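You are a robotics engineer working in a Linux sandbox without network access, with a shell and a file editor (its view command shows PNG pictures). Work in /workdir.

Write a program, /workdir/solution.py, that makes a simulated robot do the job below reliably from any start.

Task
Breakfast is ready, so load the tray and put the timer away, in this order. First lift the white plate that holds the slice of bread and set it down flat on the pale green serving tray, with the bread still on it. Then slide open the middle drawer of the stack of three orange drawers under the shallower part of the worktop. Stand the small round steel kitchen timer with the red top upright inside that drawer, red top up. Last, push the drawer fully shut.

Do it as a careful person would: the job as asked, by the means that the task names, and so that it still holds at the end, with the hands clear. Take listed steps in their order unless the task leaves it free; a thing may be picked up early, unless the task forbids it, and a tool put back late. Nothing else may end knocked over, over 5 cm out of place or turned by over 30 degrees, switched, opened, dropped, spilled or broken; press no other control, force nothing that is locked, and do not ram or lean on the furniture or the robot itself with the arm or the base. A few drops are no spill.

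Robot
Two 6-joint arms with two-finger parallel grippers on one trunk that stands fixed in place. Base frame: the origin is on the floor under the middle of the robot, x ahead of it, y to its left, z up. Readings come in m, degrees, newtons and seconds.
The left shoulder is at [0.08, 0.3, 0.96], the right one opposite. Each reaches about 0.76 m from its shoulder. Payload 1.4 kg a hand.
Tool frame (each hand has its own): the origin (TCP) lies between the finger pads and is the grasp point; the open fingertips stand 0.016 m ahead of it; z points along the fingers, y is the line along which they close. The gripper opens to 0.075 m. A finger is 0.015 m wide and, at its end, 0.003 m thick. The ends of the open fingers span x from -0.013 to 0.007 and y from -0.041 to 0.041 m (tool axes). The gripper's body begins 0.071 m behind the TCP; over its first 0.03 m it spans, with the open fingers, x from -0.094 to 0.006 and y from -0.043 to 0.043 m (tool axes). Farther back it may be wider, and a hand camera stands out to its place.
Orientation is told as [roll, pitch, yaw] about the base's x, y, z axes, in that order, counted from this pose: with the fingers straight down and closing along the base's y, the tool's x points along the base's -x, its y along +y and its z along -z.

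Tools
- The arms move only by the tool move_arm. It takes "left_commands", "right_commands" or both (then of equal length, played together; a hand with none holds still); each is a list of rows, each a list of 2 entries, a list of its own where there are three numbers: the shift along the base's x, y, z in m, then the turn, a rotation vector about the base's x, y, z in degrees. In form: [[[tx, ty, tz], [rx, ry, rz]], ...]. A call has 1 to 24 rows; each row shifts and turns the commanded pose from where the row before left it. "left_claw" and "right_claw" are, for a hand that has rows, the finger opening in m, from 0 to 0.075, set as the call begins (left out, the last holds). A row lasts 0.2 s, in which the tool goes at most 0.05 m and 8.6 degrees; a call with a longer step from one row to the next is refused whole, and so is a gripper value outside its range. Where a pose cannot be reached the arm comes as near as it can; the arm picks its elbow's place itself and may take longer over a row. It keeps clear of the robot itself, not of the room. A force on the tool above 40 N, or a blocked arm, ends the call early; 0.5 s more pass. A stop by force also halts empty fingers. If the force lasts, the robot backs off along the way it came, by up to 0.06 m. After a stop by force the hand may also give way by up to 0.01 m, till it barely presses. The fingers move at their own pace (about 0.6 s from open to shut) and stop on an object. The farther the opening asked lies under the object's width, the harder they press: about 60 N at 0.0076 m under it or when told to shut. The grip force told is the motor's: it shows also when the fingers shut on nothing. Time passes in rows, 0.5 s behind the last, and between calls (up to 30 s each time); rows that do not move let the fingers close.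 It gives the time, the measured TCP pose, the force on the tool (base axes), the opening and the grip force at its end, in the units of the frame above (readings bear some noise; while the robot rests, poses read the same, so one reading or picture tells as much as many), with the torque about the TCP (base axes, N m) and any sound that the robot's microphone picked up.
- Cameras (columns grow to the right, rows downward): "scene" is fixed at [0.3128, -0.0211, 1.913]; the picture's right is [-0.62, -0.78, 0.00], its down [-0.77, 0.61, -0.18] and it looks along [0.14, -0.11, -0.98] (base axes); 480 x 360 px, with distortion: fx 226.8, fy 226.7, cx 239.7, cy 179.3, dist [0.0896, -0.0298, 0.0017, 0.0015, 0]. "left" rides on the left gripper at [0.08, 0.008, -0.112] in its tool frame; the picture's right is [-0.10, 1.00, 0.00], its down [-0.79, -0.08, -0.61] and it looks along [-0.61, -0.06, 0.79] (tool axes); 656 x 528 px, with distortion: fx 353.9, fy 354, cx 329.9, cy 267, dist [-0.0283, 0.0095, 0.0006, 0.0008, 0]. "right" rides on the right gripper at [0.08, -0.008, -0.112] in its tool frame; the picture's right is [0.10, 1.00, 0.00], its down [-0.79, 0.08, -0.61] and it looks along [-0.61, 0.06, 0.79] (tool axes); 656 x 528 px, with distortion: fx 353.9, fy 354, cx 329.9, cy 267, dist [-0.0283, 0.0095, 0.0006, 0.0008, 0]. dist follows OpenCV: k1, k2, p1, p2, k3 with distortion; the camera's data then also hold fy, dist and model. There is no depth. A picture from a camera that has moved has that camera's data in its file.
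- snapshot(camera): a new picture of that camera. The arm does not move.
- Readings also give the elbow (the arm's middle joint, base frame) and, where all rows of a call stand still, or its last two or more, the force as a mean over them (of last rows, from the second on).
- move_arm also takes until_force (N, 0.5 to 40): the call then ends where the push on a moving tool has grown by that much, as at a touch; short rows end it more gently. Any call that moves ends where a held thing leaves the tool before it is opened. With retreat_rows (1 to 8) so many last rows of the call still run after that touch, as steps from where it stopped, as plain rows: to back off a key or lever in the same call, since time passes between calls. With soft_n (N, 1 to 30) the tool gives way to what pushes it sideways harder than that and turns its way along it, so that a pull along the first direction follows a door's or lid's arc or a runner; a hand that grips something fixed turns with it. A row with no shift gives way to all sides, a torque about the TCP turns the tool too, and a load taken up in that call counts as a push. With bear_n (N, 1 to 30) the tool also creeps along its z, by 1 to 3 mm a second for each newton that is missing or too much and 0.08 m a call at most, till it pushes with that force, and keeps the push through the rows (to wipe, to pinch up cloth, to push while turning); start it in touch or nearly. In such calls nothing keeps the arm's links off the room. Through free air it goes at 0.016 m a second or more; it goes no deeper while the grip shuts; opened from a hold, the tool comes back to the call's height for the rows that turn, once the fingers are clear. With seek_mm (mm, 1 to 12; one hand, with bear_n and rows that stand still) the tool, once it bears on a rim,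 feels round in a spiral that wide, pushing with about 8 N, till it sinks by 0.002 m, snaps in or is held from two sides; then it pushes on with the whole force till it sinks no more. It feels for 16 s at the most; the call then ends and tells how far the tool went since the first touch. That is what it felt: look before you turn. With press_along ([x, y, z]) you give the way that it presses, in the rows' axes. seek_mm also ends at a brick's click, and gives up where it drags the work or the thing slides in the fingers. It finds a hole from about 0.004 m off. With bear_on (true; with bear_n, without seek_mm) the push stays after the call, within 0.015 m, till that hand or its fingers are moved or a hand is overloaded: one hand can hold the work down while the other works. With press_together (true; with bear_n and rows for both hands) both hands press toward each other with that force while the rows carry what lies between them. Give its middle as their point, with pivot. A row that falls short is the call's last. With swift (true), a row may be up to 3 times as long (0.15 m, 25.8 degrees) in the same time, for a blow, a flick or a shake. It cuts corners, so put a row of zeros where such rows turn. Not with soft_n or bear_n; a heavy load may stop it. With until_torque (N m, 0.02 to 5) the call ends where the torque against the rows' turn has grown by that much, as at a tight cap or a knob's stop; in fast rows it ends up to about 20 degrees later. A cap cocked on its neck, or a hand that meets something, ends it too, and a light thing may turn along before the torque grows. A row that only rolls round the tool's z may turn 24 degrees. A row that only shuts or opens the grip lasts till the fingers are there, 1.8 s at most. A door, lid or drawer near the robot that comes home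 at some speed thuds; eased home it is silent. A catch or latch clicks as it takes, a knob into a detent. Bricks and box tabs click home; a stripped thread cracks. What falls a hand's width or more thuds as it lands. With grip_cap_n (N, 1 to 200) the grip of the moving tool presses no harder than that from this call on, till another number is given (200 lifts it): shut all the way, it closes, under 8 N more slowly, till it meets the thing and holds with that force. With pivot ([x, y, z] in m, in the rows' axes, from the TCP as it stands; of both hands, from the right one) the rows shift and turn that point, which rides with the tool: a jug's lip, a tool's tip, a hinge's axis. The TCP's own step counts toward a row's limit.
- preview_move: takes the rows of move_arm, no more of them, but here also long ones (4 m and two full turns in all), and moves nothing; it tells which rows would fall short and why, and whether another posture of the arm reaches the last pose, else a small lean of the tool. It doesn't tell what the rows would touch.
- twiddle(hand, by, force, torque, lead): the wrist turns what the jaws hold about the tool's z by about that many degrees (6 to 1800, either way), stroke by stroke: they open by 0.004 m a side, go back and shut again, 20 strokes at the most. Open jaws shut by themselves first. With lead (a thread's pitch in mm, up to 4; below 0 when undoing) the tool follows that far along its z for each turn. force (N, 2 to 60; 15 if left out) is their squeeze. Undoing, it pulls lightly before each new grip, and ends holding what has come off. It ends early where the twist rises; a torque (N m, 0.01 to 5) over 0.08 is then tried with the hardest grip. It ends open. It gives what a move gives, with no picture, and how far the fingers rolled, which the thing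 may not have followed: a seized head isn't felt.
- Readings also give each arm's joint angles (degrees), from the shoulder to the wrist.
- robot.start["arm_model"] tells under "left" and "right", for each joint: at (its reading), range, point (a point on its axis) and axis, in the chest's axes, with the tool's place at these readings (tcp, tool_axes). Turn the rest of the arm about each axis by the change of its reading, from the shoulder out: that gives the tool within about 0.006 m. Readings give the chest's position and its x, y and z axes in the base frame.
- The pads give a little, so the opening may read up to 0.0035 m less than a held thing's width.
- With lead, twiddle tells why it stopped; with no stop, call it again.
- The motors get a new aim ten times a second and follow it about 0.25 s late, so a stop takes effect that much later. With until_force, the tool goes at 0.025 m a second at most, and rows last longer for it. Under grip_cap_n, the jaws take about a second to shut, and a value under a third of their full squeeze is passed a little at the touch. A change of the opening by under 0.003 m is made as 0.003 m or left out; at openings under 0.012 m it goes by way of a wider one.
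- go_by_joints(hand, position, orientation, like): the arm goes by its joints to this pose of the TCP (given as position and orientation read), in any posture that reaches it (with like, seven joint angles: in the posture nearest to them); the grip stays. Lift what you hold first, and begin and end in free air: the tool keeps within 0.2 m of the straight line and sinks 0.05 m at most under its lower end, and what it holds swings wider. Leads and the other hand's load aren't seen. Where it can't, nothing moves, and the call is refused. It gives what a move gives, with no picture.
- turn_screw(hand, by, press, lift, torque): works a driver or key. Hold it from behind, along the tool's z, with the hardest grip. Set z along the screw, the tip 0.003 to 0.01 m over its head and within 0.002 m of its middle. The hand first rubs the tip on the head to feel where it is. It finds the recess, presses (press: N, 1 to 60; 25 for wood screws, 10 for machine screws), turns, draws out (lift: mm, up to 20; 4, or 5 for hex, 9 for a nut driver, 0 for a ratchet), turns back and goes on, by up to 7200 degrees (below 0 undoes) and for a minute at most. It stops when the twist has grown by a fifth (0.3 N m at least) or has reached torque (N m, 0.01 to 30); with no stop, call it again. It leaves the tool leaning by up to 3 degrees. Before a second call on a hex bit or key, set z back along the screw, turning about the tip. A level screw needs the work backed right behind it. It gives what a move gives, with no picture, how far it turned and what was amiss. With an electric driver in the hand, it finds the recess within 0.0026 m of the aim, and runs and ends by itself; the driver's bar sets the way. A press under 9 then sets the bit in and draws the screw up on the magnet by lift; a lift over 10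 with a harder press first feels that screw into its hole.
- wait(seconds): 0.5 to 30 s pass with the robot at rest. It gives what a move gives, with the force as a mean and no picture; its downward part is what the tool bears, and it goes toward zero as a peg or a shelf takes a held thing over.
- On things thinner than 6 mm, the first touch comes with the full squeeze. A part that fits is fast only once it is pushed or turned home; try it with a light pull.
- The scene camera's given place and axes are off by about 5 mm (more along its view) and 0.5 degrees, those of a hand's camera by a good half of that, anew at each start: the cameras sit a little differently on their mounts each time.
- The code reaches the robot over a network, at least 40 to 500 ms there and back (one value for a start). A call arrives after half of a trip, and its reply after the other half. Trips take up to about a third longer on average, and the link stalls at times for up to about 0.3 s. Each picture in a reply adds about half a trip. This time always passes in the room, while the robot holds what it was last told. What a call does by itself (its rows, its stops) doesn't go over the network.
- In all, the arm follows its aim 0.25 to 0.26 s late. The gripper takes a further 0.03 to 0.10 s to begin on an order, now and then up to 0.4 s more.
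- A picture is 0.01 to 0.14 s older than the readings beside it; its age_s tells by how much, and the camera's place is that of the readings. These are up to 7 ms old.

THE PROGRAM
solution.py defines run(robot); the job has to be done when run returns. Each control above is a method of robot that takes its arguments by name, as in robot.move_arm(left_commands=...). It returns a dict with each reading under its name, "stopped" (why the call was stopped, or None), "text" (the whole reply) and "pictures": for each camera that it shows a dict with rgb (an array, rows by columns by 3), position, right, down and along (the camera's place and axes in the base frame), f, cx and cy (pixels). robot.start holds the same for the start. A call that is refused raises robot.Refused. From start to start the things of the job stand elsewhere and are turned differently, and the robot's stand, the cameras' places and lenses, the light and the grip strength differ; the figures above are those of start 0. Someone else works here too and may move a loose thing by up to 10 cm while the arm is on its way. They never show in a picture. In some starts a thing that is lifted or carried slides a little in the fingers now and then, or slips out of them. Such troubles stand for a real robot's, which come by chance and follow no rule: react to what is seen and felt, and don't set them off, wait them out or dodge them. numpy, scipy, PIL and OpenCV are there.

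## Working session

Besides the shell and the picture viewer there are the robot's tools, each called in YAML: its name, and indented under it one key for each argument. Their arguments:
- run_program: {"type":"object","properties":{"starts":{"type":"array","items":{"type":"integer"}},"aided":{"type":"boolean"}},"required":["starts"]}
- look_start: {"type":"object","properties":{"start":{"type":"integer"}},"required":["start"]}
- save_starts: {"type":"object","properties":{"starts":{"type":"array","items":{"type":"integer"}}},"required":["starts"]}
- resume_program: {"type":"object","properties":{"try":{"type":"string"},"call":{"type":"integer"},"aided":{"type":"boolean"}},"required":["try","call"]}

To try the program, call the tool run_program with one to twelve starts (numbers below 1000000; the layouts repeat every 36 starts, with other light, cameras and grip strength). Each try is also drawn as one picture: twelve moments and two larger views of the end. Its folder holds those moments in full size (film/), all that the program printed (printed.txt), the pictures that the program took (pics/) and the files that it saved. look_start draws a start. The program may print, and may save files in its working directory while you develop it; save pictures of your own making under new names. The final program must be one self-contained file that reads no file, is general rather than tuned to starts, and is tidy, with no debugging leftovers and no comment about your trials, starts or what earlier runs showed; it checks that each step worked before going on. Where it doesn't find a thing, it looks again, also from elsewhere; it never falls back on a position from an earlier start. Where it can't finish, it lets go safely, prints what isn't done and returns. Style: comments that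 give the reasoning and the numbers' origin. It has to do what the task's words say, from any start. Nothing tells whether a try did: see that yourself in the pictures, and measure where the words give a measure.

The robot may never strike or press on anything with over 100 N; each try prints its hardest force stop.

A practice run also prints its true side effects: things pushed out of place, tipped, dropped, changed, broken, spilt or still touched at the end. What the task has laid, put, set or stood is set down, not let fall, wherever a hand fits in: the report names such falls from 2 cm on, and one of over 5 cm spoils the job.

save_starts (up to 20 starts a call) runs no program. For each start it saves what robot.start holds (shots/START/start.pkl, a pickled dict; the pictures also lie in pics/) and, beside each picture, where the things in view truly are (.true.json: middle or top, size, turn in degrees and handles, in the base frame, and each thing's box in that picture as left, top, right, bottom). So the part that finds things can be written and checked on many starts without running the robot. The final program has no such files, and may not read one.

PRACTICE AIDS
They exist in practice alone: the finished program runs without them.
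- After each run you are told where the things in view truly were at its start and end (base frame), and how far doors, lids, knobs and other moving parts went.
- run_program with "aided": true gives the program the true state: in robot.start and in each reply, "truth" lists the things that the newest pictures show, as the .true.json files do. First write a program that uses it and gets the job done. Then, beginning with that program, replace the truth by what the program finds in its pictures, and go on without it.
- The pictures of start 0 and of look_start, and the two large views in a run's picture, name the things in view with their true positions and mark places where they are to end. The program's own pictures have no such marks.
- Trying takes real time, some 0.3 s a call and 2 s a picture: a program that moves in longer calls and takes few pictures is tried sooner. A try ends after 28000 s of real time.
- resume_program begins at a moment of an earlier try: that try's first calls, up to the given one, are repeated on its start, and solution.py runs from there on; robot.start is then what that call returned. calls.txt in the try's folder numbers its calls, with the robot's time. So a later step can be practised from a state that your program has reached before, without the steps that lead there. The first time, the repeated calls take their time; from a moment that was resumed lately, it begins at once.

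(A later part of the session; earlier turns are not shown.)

run_program:
  starts: [5004,5005,5006,5007,5008,5010,5011,5016,5024,5028,5035,5039]

```text
start 5004: the program ran to its end; ended at 344 s after 197 calls; force stops 0; side effects: none; picture: runs/055_start5004/film.png
truly, at the start (base frame, m): side plate middle [0.7, -0.21, 0.924], turned -90.0 degrees; serving tray top [0.69, -0.5, 0.917], turned 6.0 degrees; linen drawer middle [0.863, 0.192, 0.535], slid to 0.0 (shut 0.0, open 0.4); kitchen timer middle [0.545, -0.11, 0.931], turned -90.0 degrees; dial middle [0.545, -0.11, 0.962], turned to 0.0 degrees (shut 0.0, open 355.0); slice of bread middle [0.699, -0.21, 0.927]; utensil drawer middle [0.707, -0.333, 0.767], slid to 0.0 (shut 0.0, open 0.4); serving tray middle [0.69, -0.5, 0.923], turned 5.0 degrees; disposal switch middle [0.68, 0.483, 0.77], turned to -7.0 degrees (shut -7.0, open 7.0)
truly, at the end (base frame, m): side plate middle [0.723, -0.498, 0.927], turned -104.0 degrees; serving tray top [0.69, -0.5, 0.917], turned 6.0 degrees; linen drawer middle [0.863, 0.192, 0.535], slid to 0.0 (shut 0.0, open 0.4); kitchen timer middle [0.93, 0.205, 0.47], turned -89.0 degrees
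truly, parts that move: linen drawer slides from 0 (shut) to 400 (open) mm: 0 at the start, 0 to 367.4 on the way, 0 at the end; dial turns from 0 (shut) to 355 (open) degrees: 0 at the start, 0 to 0.2 on the way, 0.2 at the end; utensil drawer slides from 0 (shut) to 400 (open) mm: 0 at the start, 0 to 0 on the way, 0 at the end; disposal switch turns from -7 (shut) to 7 (open) degrees: -7 at the start, -7 to -7 on the way, -7 at the end; kettle switch turns from 0 (shut) to 14 (open) degrees: 0 at the start, 0 to 0 on the way, 0 at the end; tea drawer slides from 0 (shut) to 400 (open) mm: 0 at the start, 0 to 0 on the way, 0 at the end; cutlery drawer slides from 0 (shut) to 400 (open) mm: 0 at the start, 0 to 0 on the way, -0 at the end; pan drawer slides from 0 (shut) to 400 (open) mm: 0 at the start, 0 to 0 on the way, 0 at the end

start 5005: the program ran to its end; ended at 343 s after 213 calls; force stops 0; side effects: none; picture: runs/055_start5005/film.png
truly, at the start (base frame, m): side plate middle [0.65, 0.14, 0.924], turned -90.0 degrees; serving tray top [0.689, -0.156, 0.917], turned -178.0 degrees; linen drawer middle [0.813, 0.542, 0.535], slid to 0.0 (shut 0.0, open 0.4); kitchen timer middle [0.495, 0.24, 0.931], turned -90.0 degrees; dial middle [0.495, 0.24, 0.962], turned to 0.0 degrees (shut 0.0, open 355.0); serving tray middle [0.689, -0.156, 0.923], turned -179.0 degrees; tea drawer middle [0.657, -0.49, 0.767], slid to 0.0 (shut 0.0, open 0.4); slice of bread middle [0.649, 0.14, 0.927]; saucer middle [0.57, -0.65, 0.924], turned -90.0 degrees; tea bag middle [0.57, -0.65, 0.924], turned -90.0 degrees; tea bag middle [0.57, -0.65, 0.932], turned -65.0 degrees; utensil drawer middle [0.657, 0.017, 0.767], slid to 0.0 (shut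 0.0, open 0.4)
truly, at the end (base frame, m): side plate middle [0.725, -0.152, 0.927], turned -109.0 degrees; serving tray top [0.689, -0.156, 0.917], turned -178.0 degrees; linen drawer middle [0.813, 0.542, 0.535], slid to 0.0 (shut 0.0, open 0.4); kitchen timer middle [0.821, 0.524, 0.47], turned -41.0 degrees
truly, parts that move: linen drawer slides from 0 (shut) to 400 (open) mm: 0 at the start, 0 to 374.3 on the way, 0 at the end; dial turns from 0 (shut) to 355 (open) degrees: 0 at the start, 0 to 0.1 on the way, 0.1 at the end; tea drawer slides from 0 (shut) to 400 (open) mm: 0 at the start, 0 to 0 on the way, 0 at the end; utensil drawer slides from 0 (shut) to 400 (open) mm: 0 at the start, 0 to 0 on the way, 0 at the end; kettle switch turns from 0 (shut) to 14 (open) degrees: 0 at the start, 0 to 0 on the way, 0 at the end; kettle lid turns from 0 (shut) to 82 (open) degrees: -0 at the start, -0 to -0 on the way, -0 at the end; cutlery drawer slides from 0 (shut) to 400 (open) mm: 0 at the start, 0 to 0 on the way, -0 at the end; disposal switch turns from -7 (shut) to 7 (open) degrees: -7 at the start, -7 to -7 on the way, -7 at the end

start 5006: the program ran to its end; ended at 412 s after 232 calls; force stops 0; side effects: none; picture: runs/055_start5006/film.png
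truly, at the start (base frame, m): side plate middle [0.75, -0.06, 0.924], turned -90.0 degrees; serving tray top [0.775, -0.344, 0.917], turned -1.0 degrees; linen drawer middle [0.913, 0.342, 0.535], slid to 0.0 (shut 0.0, open 0.4); kitchen timer middle [0.595, 0.04, 0.931], turned -90.0 degrees; dial middle [0.595, 0.04, 0.962], turned to 0.0 degrees (shut 0.0, open 355.0); serving tray middle [0.775, -0.344, 0.923], turned -2.0 degrees; utensil drawer middle [0.757, -0.183, 0.767], slid to 0.0 (shut 0.0, open 0.4); slice of bread middle [0.749, -0.06, 0.927]
truly, at the end (base frame, m): side plate middle [0.813, -0.343, 0.927], turned -107.0 degrees; serving tray top [0.775, -0.344, 0.917], turned -1.0 degrees; linen drawer middle [0.913, 0.342, 0.535], slid to 0.0 (shut 0.0, open 0.4); kitchen timer middle [0.962, 0.34, 0.47], turned -56.0 degrees
truly, parts that move: linen drawer slides from 0 (shut) to 400 (open) mm: 0 at the start, 0 to 378.7 on the way, 0 at the end; dial turns from 0 (shut) to 355 (open) degrees: 0 at the start, 0 to 0.2 on the way, 0 at the end; utensil drawer slides from 0 (shut) to 400 (open) mm: 0 at the start, 0 to 0 on the way, 0 at the end; kettle switch turns from 0 (shut) to 14 (open) degrees: 0 at the start, 0 to 0 on the way, 0 at the end; tea drawer slides from 0 (shut) to 400 (open) mm: 0 at the start, 0 to 0 on the way, 0 at the end; kitchen scale tare button slides from 0 (shut) to 2 (open) mm: -0 at the start, -0 to -0 on the way, -0 at the end; kettle lid turns from 0 (shut) to 82 (open) degrees: -0 at the start, -0 to -0 on the way, -0 at the end; disposal switch turns from -7 (shut) to 7 (open) degrees: -7 at the start, -7 to -7 on the way, -7 at the end

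start 5007: the program ran to its end; ended at 304 s after 195 calls; force stops 0; side effects: none; picture: runs/055_start5007/film.png
truly, at the start (base frame, m): side plate middle [0.417, -0.502, 0.924], turned -135.0 degrees; serving tray top [0.24, -0.735, 0.917], turned -43.0 degrees; linen drawer middle [0.816, -0.333, 0.535], slid to 0.0 (shut 0.0, open 0.4); kitchen timer middle [0.378, -0.322, 0.931], turned -135.0 degrees; serving tray middle [0.24, -0.735, 0.923], turned -44.0 degrees; utensil drawer middle [0.335, -0.595, 0.767], slid to 0.0 (shut 0.0, open 0.4); slice of bread middle [0.416, -0.502, 0.927]; kettle switch middle [0.4, -0.877, 0.952], turned to 0.0 degrees (shut 0.0, open 14.0); dial middle [0.378, -0.322, 0.962], turned to 0.0 degrees (shut 0.0, open 355.0); kettle middle [0.485, -0.929, 1.028], turned -135.0 degrees; kettle base middle [0.508, -0.907, 0.925], turned -135.0 degrees; tea drawer middle [-0.024, -0.953, 0.767], slid to 0.0 (shut 0.0, open 0.4)
truly, at the end (base frame, m): side plate middle [0.266, -0.757, 0.927], turned -147.0 degrees; serving tray top [0.24, -0.735, 0.917], turned -43.0 degrees; linen drawer middle [0.816, -0.333, 0.535], slid to 0.0 (shut 0.0, open 0.4); serving tray middle [0.24, -0.735, 0.923], turned -44.0 degrees; slice of bread middle [0.27, -0.758, 0.93]; utensil drawer middle [0.335, -0.595, 0.767], slid to 0.0 (shut 0.0, open 0.4); kettle switch middle [0.4, -0.877, 0.952], turned to 0.0 degrees (shut 0.0, open 14.0)
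truly, parts that move: linen drawer slides from 0 (shut) to 400 (open) mm: 0 at the start, 0 to 374 on the way, 0 at the end; utensil drawer slides from 0 (shut) to 400 (open) mm: 0 at the start, 0 to 0 on the way, 0 at the end; kettle switch turns from 0 (shut) to 14 (open) degrees: 0 at the start, 0 to 0 on the way, 0 at the end; dial turns from 0 (shut) to 355 (open) degrees: 0 at the start, 0 to 0.1 on the way, 0.1 at the end; tea drawer slides from 0 (shut) to 400 (open) mm: 0 at the start, 0 to 0 on the way, 0 at the end; kettle lid turns from 0 (shut) to 82 (open) degrees: -0 at the start, -0 to -0 on the way, -0 at the end; cutlery drawer slides from 0 (shut) to 400 (open) mm: 0 at the start, 0 to 0 on the way, -0 at the end; disposal switch turns from -7 (shut) to 7 (open) degrees: -7 at the start, -7 to -7 on the way, -7 at the end

start 5008: the program ran to its end; ended at 301 s after 204 calls; force stops 0; side effects: none; picture: runs/055_start5008/film.png
truly, at the start (base frame, m): side plate middle [0.65, -0.26, 0.924], turned -90.0 degrees; serving tray top [0.643, -0.574, 0.917], turned 5.0 degrees; linen drawer middle [0.813, 0.142, 0.535], slid to 0.0 (shut 0.0, open 0.4); kitchen timer middle [0.495, -0.16, 0.931], turned -90.0 degrees; dial middle [0.495, -0.16, 0.962], turned to 0.0 degrees (shut 0.0, open 355.0); slice of bread middle [0.649, -0.26, 0.927]; utensil drawer middle [0.657, -0.383, 0.767], slid to 0.0 (shut 0.0, open 0.4); serving tray middle [0.643, -0.574, 0.923], turned 4.0 degrees
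truly, at the end (base frame, m): side plate middle [0.69, -0.569, 0.927], turned -106.0 degrees; serving tray top [0.643, -0.574, 0.917], turned 5.0 degrees; linen drawer middle [0.813, 0.142, 0.535], slid to 0.0 (shut 0.0, open 0.4); kitchen timer middle [0.884, 0.127, 0.47], turned -90.0 degrees
truly, parts that move: linen drawer slides from 0 (shut) to 400 (open) mm: 0 at the start, 0 to 345.8 on the way, 0 at the end; dial turns from 0 (shut) to 355 (open) degrees: 0 at the start, 0 to 0.6 on the way, 0.6 at the end; utensil drawer slides from 0 (shut) to 400 (open) mm: 0 at the start, 0 to 0 on the way, 0 at the end; kettle switch turns from 0 (shut) to 14 (open) degrees: 0 at the start, 0 to 0 on the way, 0 at the end; tea drawer slides from 0 (shut) to 400 (open) mm: 0 at the start, 0 to 0 on the way, 0 at the end; kettle lid turns from 0 (shut) to 82 (open) degrees: -0 at the start, -0 to -0 on the way, -0 at the end; disposal switch turns from -7 (shut) to 7 (open) degrees: -7 at the start, -7 to -7 on the way, -7 at the end; cutlery drawer slides from 0 (shut) to 400 (open) mm: 0 at the start, 0 to 0 on the way, -0 at the end

start 5010: the program ran to its end; ended at 356 s after 198 calls; force stops 0; side effects: none; picture: runs/055_start5010/film.png
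truly, at the start (base frame, m): side plate middle [0.7, -0.11, 0.924], turned -90.0 degrees; serving tray top [0.712, -0.417, 0.917], turned 172.0 degrees; linen drawer middle [0.863, 0.292, 0.535], slid to 0.0 (shut 0.0, open 0.4); dial middle [0.545, -0.01, 0.962], turned to 0.0 degrees (shut 0.0, open 355.0); serving tray middle [0.712, -0.417, 0.923], turned 171.0 degrees; utensil drawer middle [0.707, -0.233, 0.767], slid to 0.0 (shut 0.0, open 0.4); slice of bread middle [0.699, -0.11, 0.927]; disposal switch middle [0.68, 0.583, 0.77], turned to -7.0 degrees (shut -7.0, open 7.0)
truly, at the end (base frame, m): side plate middle [0.745, -0.419, 0.927], turned -107.0 degrees; serving tray top [0.712, -0.417, 0.917], turned 172.0 degrees; linen drawer middle [0.863, 0.292, 0.535], slid to 0.0 (shut 0.0, open 0.4); kitchen timer middle [0.942, 0.291, 0.47], turned -93.0 degrees
truly, parts that move: linen drawer slides from 0 (shut) to 400 (open) mm: 0 at the start, 0 to 367.1 on the way, 0 at the end; dial turns from 0 (shut) to 355 (open) degrees: 0 at the start, 0 to 0 on the way, 0 at the end; utensil drawer slides from 0 (shut) to 400 (open) mm: 0 at the start, 0 to 0 on the way, 0 at the end; disposal switch turns from -7 (shut) to 7 (open) degrees: -7 at the start, -7 to -7 on the way, -7 at the end; kettle switch turns from 0 (shut) to 14 (open) degrees: 0 at the start, 0 to 0 on the way, 0 at the end; kitchen scale tare button slides from 0 (shut) to 2 (open) mm: -0 at the start, -0 to -0 on the way, -0 at the end; kettle lid turns from 0 (shut) to 82 (open) degrees: -0 at the start, -0 to -0 on the way, -0 at the end; cutlery drawer slides from 0 (shut) to 400 (open) mm: 0 at the start, 0 to 0 on the way, -0 at the end

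start 5011: the program ran to its end; ended at 327 s after 192 calls; force stops 0; side effects: none; picture: runs/055_start5011/film.png
truly, at the start (base frame, m): side plate middle [0.65, -0.16, 0.924], turned -90.0 degrees; serving tray top [0.661, -0.475, 0.917], turned -173.0 degrees; linen drawer middle [0.813, 0.242, 0.535], slid to 0.0 (shut 0.0, open 0.4); kitchen timer middle [0.495, -0.06, 0.931], turned -90.0 degrees; dial middle [0.495, -0.06, 0.962], turned to 0.0 degrees (shut 0.0, open 355.0); disposal switch middle [0.63, 0.533, 0.77], turned to -7.0 degrees (shut -7.0, open 7.0); utensil drawer middle [0.657, -0.283, 0.767], slid to 0.0 (shut 0.0, open 0.4); slice of bread middle [0.649, -0.16, 0.927]; serving tray middle [0.661, -0.475, 0.923], turned -174.0 degrees; cutlery drawer middle [0.816, 0.242, 0.767], slid to 0.0 (shut 0.0, open 0.4)
truly, at the end (base frame, m): side plate middle [0.711, -0.464, 0.927], turned -104.0 degrees; serving tray top [0.661, -0.475, 0.917], turned -173.0 degrees; linen drawer middle [0.813, 0.242, 0.535], slid to 0.0 (shut 0.0, open 0.4); kitchen timer middle [0.861, 0.24, 0.47], turned -60.0 degrees
truly, parts that move: linen drawer slides from 0 (shut) to 400 (open) mm: 0 at the start, 0 to 346.9 on the way, 0 at the end; dial turns from 0 (shut) to 355 (open) degrees: 0 at the start, 0 to 1.2 on the way, 1 at the end; disposal switch turns from -7 (shut) to 7 (open) degrees: -7 at the start, -7 to -7 on the way, -7 at the end; utensil drawer slides from 0 (shut) to 400 (open) mm: 0 at the start, 0 to 0 on the way, 0 at the end; cutlery drawer slides from 0 (shut) to 400 (open) mm: 0 at the start, 0 to 0 on the way, -0 at the end; kettle switch turns from 0 (shut) to 14 (open) degrees: 0 at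 the start, 0 to 0 on the way, 0 at the end; tea drawer slides from 0 (shut) to 400 (open) mm: 0 at the start, 0 to 0 on the way, 0 at the end; kettle lid turns from 0 (shut) to 82 (open) degrees: -0 at the start, -0 to -0 on the way, -0 at the end

start 5016: the program ran to its end; ended at 389 s after 231 calls; force stops 0; side effects: none; picture: runs/055_start5016/film.png
truly, at the start (base frame, m): side plate middle [0.65, -0.21, 0.924], turned -90.0 degrees; serving tray top [0.63, -0.555, 0.917], turned -5.0 degrees; linen drawer middle [0.813, 0.192, 0.535], slid to 0.0 (shut 0.0, open 0.4); kitchen timer middle [0.495, -0.11, 0.931], turned -90.0 degrees; dial middle [0.495, -0.11, 0.962], turned to 0.0 degrees (shut 0.0, open 355.0); slice of bread middle [0.649, -0.21, 0.927]; utensil drawer middle [0.657, -0.333, 0.767], slid to 0.0 (shut 0.0, open 0.4); disposal switch middle [0.63, 0.483, 0.77], turned to -7.0 degrees (shut -7.0, open 7.0); serving tray middle [0.63, -0.555, 0.923], turned -6.0 degrees; cutlery drawer middle [0.816, 0.192, 0.767], slid to 0.0 (shut 0.0, open 0.4)
truly, at the end (base frame, m): side plate middle [0.672, -0.553, 0.927], turned -108.0 degrees; serving tray top [0.63, -0.555, 0.917], turned -5.0 degrees; linen drawer middle [0.813, 0.192, 0.535], slid to 0.0 (shut 0.0, open 0.4); kitchen timer middle [0.889, 0.178, 0.47], turned -61.0 degrees
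truly, parts that move: linen drawer slides from 0 (shut) to 400 (open) mm: 0 at the start, 0 to 353.1 on the way, 0 at the end; dial turns from 0 (shut) to 355 (open) degrees: 0 at the start, 0 to 0.6 on the way, 0.6 at the end; utensil drawer slides from 0 (shut) to 400 (open) mm: 0 at the start, 0 to 0 on the way, 0 at the end; disposal switch turns from -7 (shut) to 7 (open) degrees: -7 at the start, -7 to -7 on the way, -7 at the end; cutlery drawer slides from 0 (shut) to 400 (open) mm: 0 at the start, 0 to 0 on the way, -0 at the end; kettle switch turns from 0 (shut) to 14 (open) degrees: 0 at the start, 0 to 0 on the way, 0 at the end; tea drawer slides from 0 (shut) to 400 (open) mm: 0 at the start, 0 to 0 on the way, 0 at the end; pan drawer slides from 0 (shut) to 400 (open) mm: 0 at the start, 0 to 0 on the way, 0 at the end

start 5024: the program ran to its end; ended at 325 s after 207 calls; force stops 0; side effects: none; picture: runs/055_start5024/film.png
truly, at the start (base frame, m): side plate middle [0.6, -0.26, 0.924], turned -90.0 degrees; serving tray top [0.634, -0.606, 0.917], turned 5.0 degrees; linen drawer middle [0.763, 0.142, 0.535], slid to 0.0 (shut 0.0, open 0.4); kitchen timer middle [0.445, -0.16, 0.931], turned -90.0 degrees; dial middle [0.445, -0.16, 0.962], turned to 0.0 degrees (shut 0.0, open 355.0); disposal switch middle [0.58, 0.433, 0.77], turned to -7.0 degrees (shut -7.0, open 7.0); slice of bread middle [0.599, -0.26, 0.927]; utensil drawer middle [0.607, -0.383, 0.767], slid to 0.0 (shut 0.0, open 0.4); cutlery drawer middle [0.766, 0.142, 0.767], slid to 0.0 (shut 0.0, open 0.4); serving tray middle [0.634, -0.606, 0.923], turned 4.0 degrees
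truly, at the end (base frame, m): side plate middle [0.641, -0.596, 0.927], turned -101.0 degrees; serving tray top [0.632, -0.606, 0.917], turned 5.0 degrees; linen drawer middle [0.763, 0.142, 0.535], slid to 0.0 (shut 0.0, open 0.4); kitchen timer middle [0.736, 0.193, 0.47], turned 13.0 degrees
truly, parts that move: linen drawer slides from 0 (shut) to 400 (open) mm: 0 at the start, 0 to 300.1 on the way, 0 at the end; dial turns from 0 (shut) to 355 (open) degrees: 0 at the start, 0 to 2.3 on the way, 1 at the end; disposal switch turns from -7 (shut) to 7 (open) degrees: -7 at the start, -7 to -7 on the way, -7 at the end; utensil drawer slides from 0 (shut) to 400 (open) mm: 0 at the start, 0 to 0 on the way, 0 at the end; cutlery drawer slides from 0 (shut) to 400 (open) mm: 0 at the start, 0 to 0 on the way, -0 at the end; kettle switch turns from 0 (shut) to 14 (open) degrees: 0 at the start, 0 to 0 on the way, 0 at the end; tea drawer slides from 0 (shut) to 400 (open) mm: 0 at the start, 0 to 0 on the way, 0 at the end; kitchen scale tare button slides from 0 (shut) to 2 (open) mm: -0 at the start, -0 to -0 on the way, -0 at the end

start 5028: the program ran to its end; ended at 321 s after 192 calls; force stops 0; side effects: none; picture: runs/055_start5028/film.png
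truly, at the start (base frame, m): side plate middle [0.7, -0.01, 0.924], turned -90.0 degrees; serving tray top [0.717, -0.342, 0.917], turned -170.0 degrees; linen drawer middle [0.863, 0.392, 0.535], slid to 0.0 (shut 0.0, open 0.4); kitchen timer middle [0.545, 0.09, 0.931], turned -90.0 degrees; dial middle [0.545, 0.09, 0.962], turned to 0.0 degrees (shut 0.0, open 355.0); serving tray middle [0.717, -0.342, 0.923], turned -172.0 degrees; utensil drawer middle [0.707, -0.133, 0.767], slid to 0.0 (shut 0.0, open 0.4); slice of bread middle [0.699, -0.01, 0.927]
truly, at the end (base frame, m): side plate middle [0.764, -0.335, 0.927], turned -102.0 degrees; serving tray top [0.717, -0.342, 0.917], turned -170.0 degrees; linen drawer middle [0.863, 0.392, 0.535], slid to 0.0 (shut 0.0, open 0.4); kitchen timer middle [0.931, 0.398, 0.47], turned -60.0 degrees
truly, parts that move: linen drawer slides from 0 (shut) to 400 (open) mm: 0 at the start, 0 to 374.1 on the way, 0 at the end; dial turns from 0 (shut) to 355 (open) degrees: 0 at the start, 0 to 0 on the way, 0 at the end; utensil drawer slides from 0 (shut) to 400 (open) mm: 0 at the start, 0 to 0 on the way, 0 at the end; kettle switch turns from 0 (shut) to 14 (open) degrees: 0 at the start, 0 to 0 on the way, 0 at the end; tea drawer slides from 0 (shut) to 400 (open) mm: 0 at the start, 0 to 0 on the way, 0 at the end; kettle lid turns from 0 (shut) to 82 (open) degrees: -0 at the start, -0 to -0 on the way, -0 at the end; cutlery drawer slides from 0 (shut) to 400 (open) mm: 0 at the start, 0 to 0 on the way, -0 at the end; disposal switch turns from -7 (shut) to 7 (open) degrees: -7 at the start, -7 to -7 on the way, -7 at the end

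start 5035: the program ran to its end; ended at 461 s after 250 calls; force stops 0; side effects: none; picture: runs/055_start5035/film.png
truly, at the start (base frame, m): side plate middle [0.75, -0.16, 0.924], turned -90.0 degrees; serving tray top [0.747, -0.472, 0.917], turned -7.0 degrees; linen drawer middle [0.913, 0.242, 0.535], slid to 0.0 (shut 0.0, open 0.4); kitchen timer middle [0.595, -0.06, 0.931], turned -90.0 degrees; dial middle [0.595, -0.06, 0.962], turned to 0.0 degrees (shut 0.0, open 355.0); utensil drawer middle [0.757, -0.283, 0.767], slid to 0.0 (shut 0.0, open 0.4); slice of bread middle [0.749, -0.16, 0.927]; serving tray middle [0.747, -0.472, 0.923], turned -8.0 degrees; disposal switch middle [0.73, 0.533, 0.77], turned to -7.0 degrees (shut -7.0, open 7.0)
truly, at the end (base frame, m): side plate middle [0.798, -0.467, 0.927], turned -105.0 degrees; serving tray top [0.747, -0.472, 0.917], turned -7.0 degrees; linen drawer middle [0.913, 0.242, 0.535], slid to 0.0 (shut 0.0, open 0.4); kitchen timer middle [0.905, 0.207, 0.47], turned -123.0 degrees
truly, parts that move: linen drawer slides from 0 (shut) to 400 (open) mm: 0 at the start, 0 to 379.8 on the way, 0 at the end; dial turns from 0 (shut) to 355 (open) degrees: 0 at the start, 0 to 0.1 on the way, 0.1 at the end; utensil drawer slides from 0 (shut) to 400 (open) mm: 0 at the start, 0 to 0 on the way, 0 at the end; disposal switch turns from -7 (shut) to 7 (open) degrees: -7 at the start, -7 to -7 on the way, -7 at the end; kettle switch turns from 0 (shut) to 14 (open) degrees: 0 at the start, 0 to 0 on the way, 0 at the end; tea drawer slides from 0 (shut) to 400 (open) mm: 0 at the start, 0 to 0 on the way, 0 at the end; cutlery drawer slides from 0 (shut) to 400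 (open) mm: 0 at the start, 0 to 0 on the way, -0 at the end; pan drawer slides from 0 (shut) to 400 (open) mm: 0 at the start, 0 to 0 on the way, 0 at the end

start 5039: the program ran to its end; ended at 298 s after 189 calls; force stops 0; side effects: none; picture: runs/055_start5039/film.png
truly, at the start (base frame, m): side plate middle [0.65, -0.06, 0.924], turned -90.0 degrees; serving tray top [0.687, -0.409, 0.917], turned 1.0 degrees; linen drawer middle [0.813, 0.342, 0.535], slid to 0.0 (shut 0.0, open 0.4); kitchen timer middle [0.495, 0.04, 0.931], turned -90.0 degrees; dial middle [0.495, 0.04, 0.962], turned to 0.0 degrees (shut 0.0, open 355.0); utensil drawer middle [0.657, -0.183, 0.767], slid to 0.0 (shut 0.0, open 0.4); serving tray middle [0.687, -0.409, 0.923], turned 0.0 degrees; disposal switch middle [0.63, 0.633, 0.77], turned to -7.0 degrees (shut -7.0, open 7.0); slice of bread middle [0.649, -0.06, 0.927]; cutlery drawer middle [0.816, 0.342, 0.767], slid to 0.0 (shut 0.0, open 0.4)
truly, at the end (base frame, m): side plate middle [0.719, -0.409, 0.927], turned -109.0 degrees; serving tray top [0.687, -0.409, 0.917], turned 1.0 degrees; linen drawer middle [0.813, 0.342, 0.535], slid to 0.0 (shut 0.0, open 0.4); kitchen timer middle [0.869, 0.341, 0.47], turned -55.0 degrees
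truly, parts that move: linen drawer slides from 0 (shut) to 400 (open) mm: 0 at the start, 0 to 350.4 on the way, 0 at the end; dial turns from 0 (shut) to 355 (open) degrees: 0 at the start, 0 to 1.7 on the way, 1 at the end; utensil drawer slides from 0 (shut) to 400 (open) mm: 0 at the start, 0 to 0 on the way, 0 at the end; disposal switch turns from -7 (shut) to 7 (open) degrees: -7 at the start, -7 to -7 on the way, -7 at the end; cutlery drawer slides from 0 (shut) to 400 (open) mm: 0 at the start, 0 to 0 on the way, -0 at the end; tea drawer slides from 0 (shut) to 400 (open) mm: 0 at the start, 0 to 0 on the way, 0 at the end; kettle switch turns from 0 (shut) to 14 (open) degrees: 0 at the start, 0 to 0 on the way, 0 at the end; kitchen scale tare button slides from 0 (shut) to 2 (open) mm: -0 at the start, -0 to -0 on the way, -0 at the end
```

```bash
cd /workdir/runs; for d in 055_*; do echo "$d: $(cat $d/printed.txt | wc -c) $(cat $d/printed.txt)"; done; ls 055_start5004 055_start5004/film; cp ../solution.py ../dev/final_055.py
```

```text
055_start5004: 0 
055_start5005: 0 
055_start5006: 0 
055_start5007: 0 
055_start5008: 0 
055_start5010: 0 
055_start5011: 0 
055_start5016: 0 
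055_start5024: 0 
055_start5028: 0 
055_start5035: 0 
055_start5039: 0 
055_start5004:
calls.txt
film
film.png
pics
printed.txt
solution.py

055_start5004/film:
00_0s.png
01_14s.png
02_31s.png
03_49s.png
04_66s.png
05_81s.png
06_110s.png
07_143s.png
08_176s.png
09_219s.png
10_282s.png
11_344s.png
```

View /workdir/runs/055_start5035/film.png

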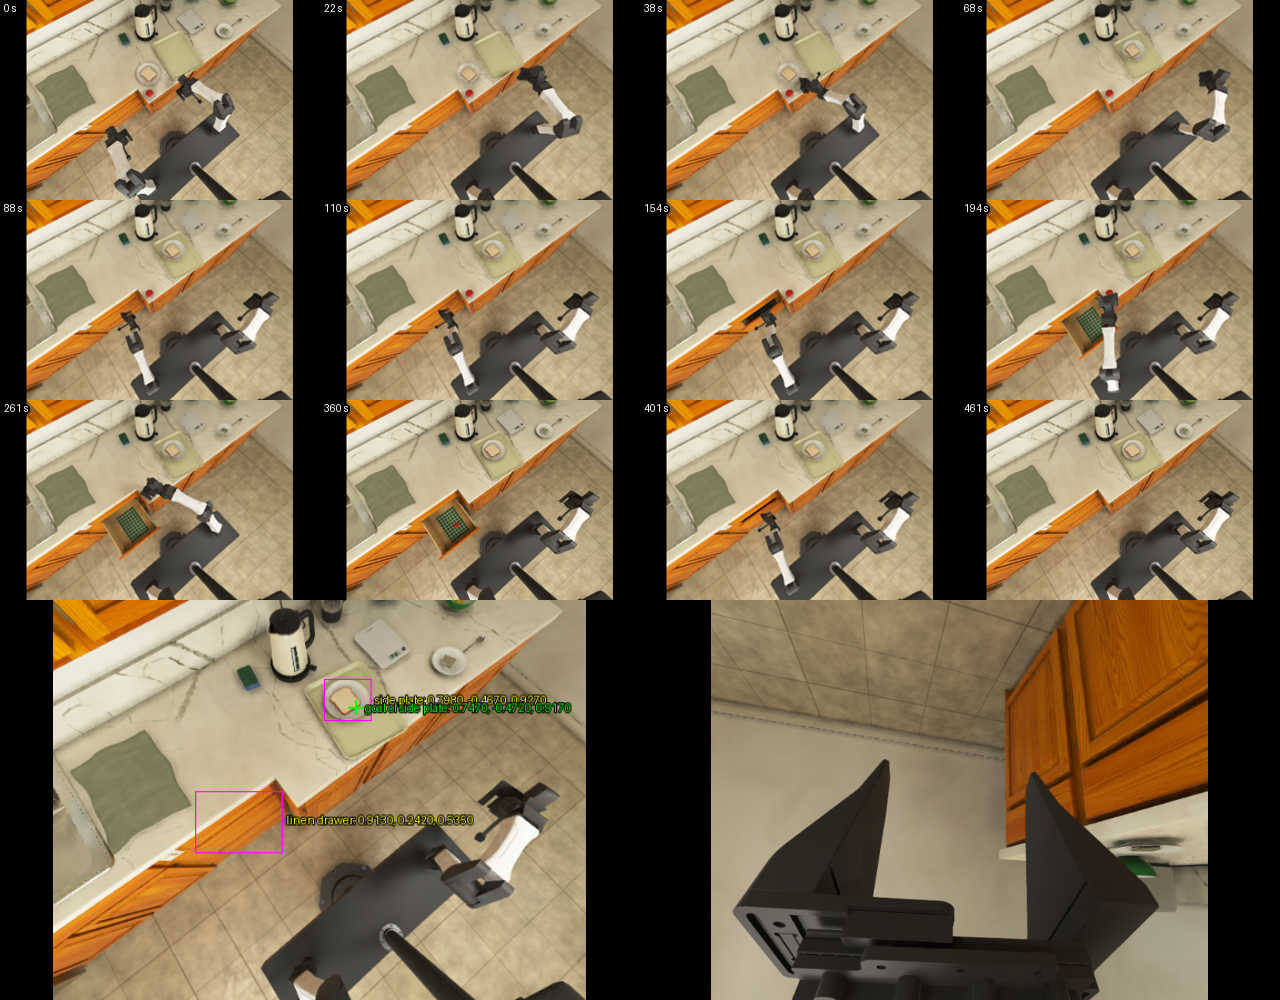

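```bash
cd /workdir; ls runs/055_start5007/pics; cat > dev/ends.py <<'E'
import sys,glob,json,os
import numpy as np
from PIL import Image, ImageDraw
run=sys.argv[1]
ds=sorted(glob.glob('/workdir/runs/%s_start*'%run))
W,H=300,225
im=Image.new('RGB',(W*6,H*((len(ds)+2)//3)))
for i,d in enumerate(ds):
    a=sorted(glob.glob(d+'/pics/*scene.png'))[-1]; b=sorted(glob.glob(d+'/film/*.png'))[-1]
    for k,f in enumerate((a,b)):
        p=Image.open(f).convert('RGB'); w,h=p.size
        p=p.crop((int(w*.08),int(h*.05),int(w*.88),int(h*.85))).resize((W,H),Image.LANCZOS)
        ImageDraw.Draw(p).text((3,3),d[-4:]+(' last look',' end')[k],fill=(255,255,0))
        im.paste(p,((i%3*2+k)*W,i//3*H))
im.save('/tmp/ends_%s.png'%run)
E
python3 dev/ends.py 055; grep -il "thud\|slip\|left the" runs/055_*/calls.txt; head -c 600 runs/055_start5007/calls.txt
```

```text
000_left.json
000_left.png
000_right.json
000_right.png
000_scene.json
000_scene.png
006_scene.json
006_scene.png
007_scene.json
007_scene.png
008_scene.json
008_scene.png
009_scene.json
009_scene.png
014_right.json
014_right.png
015_scene.json
015_scene.png
017_right.json
017_right.png
018_scene.json
018_scene.png
024_scene.json
024_scene.png
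029_scene.json
029_scene.png
038_scene.json
038_scene.png
039_scene.json
039_scene.png
040_scene.json
040_scene.png
041_scene.json
041_scene.png
120_scene.json
120_scene.png
124_right.json
124_right.png
126_right.json
126_right.png
128_right.json
128_right.png
171_scene.json
171_scene.png
1 2.2 s move_arm
2 3.9 s go_by_joints
3 6.5 s move_arm
4 8.4 s go_by_joints
5 8.4 s snapshot
6 12.3 s snapshot
7 13.0 s snapshot
8 14.0 s snapshot
9 19.9 s move_arm
10 20.7 s move_arm
11 22.3 s move_arm
12 22.3 s snapshot
13 23.6 s snapshot
14 25.8 s move_arm
15 25.9 s snapshot
16 26.1 s snapshot
17 28.1 s move_arm
18 29.7 s move_arm
19 31.7 s move_arm
20 33.0 s move_arm
21 33.1 s snapshot
22 39.1 s move_arm
23 40.3 s move_arm
24 41.5 s move_arm
25 41.5 s snapshot
26 43.8 s move_arm
27 45.5 s move_arm
28 47.3 s move_arm
29 50.3 s move_arm
30 53.3 s move_arm
31 54.1 s go_by_joints
32 54.1 s sna
```

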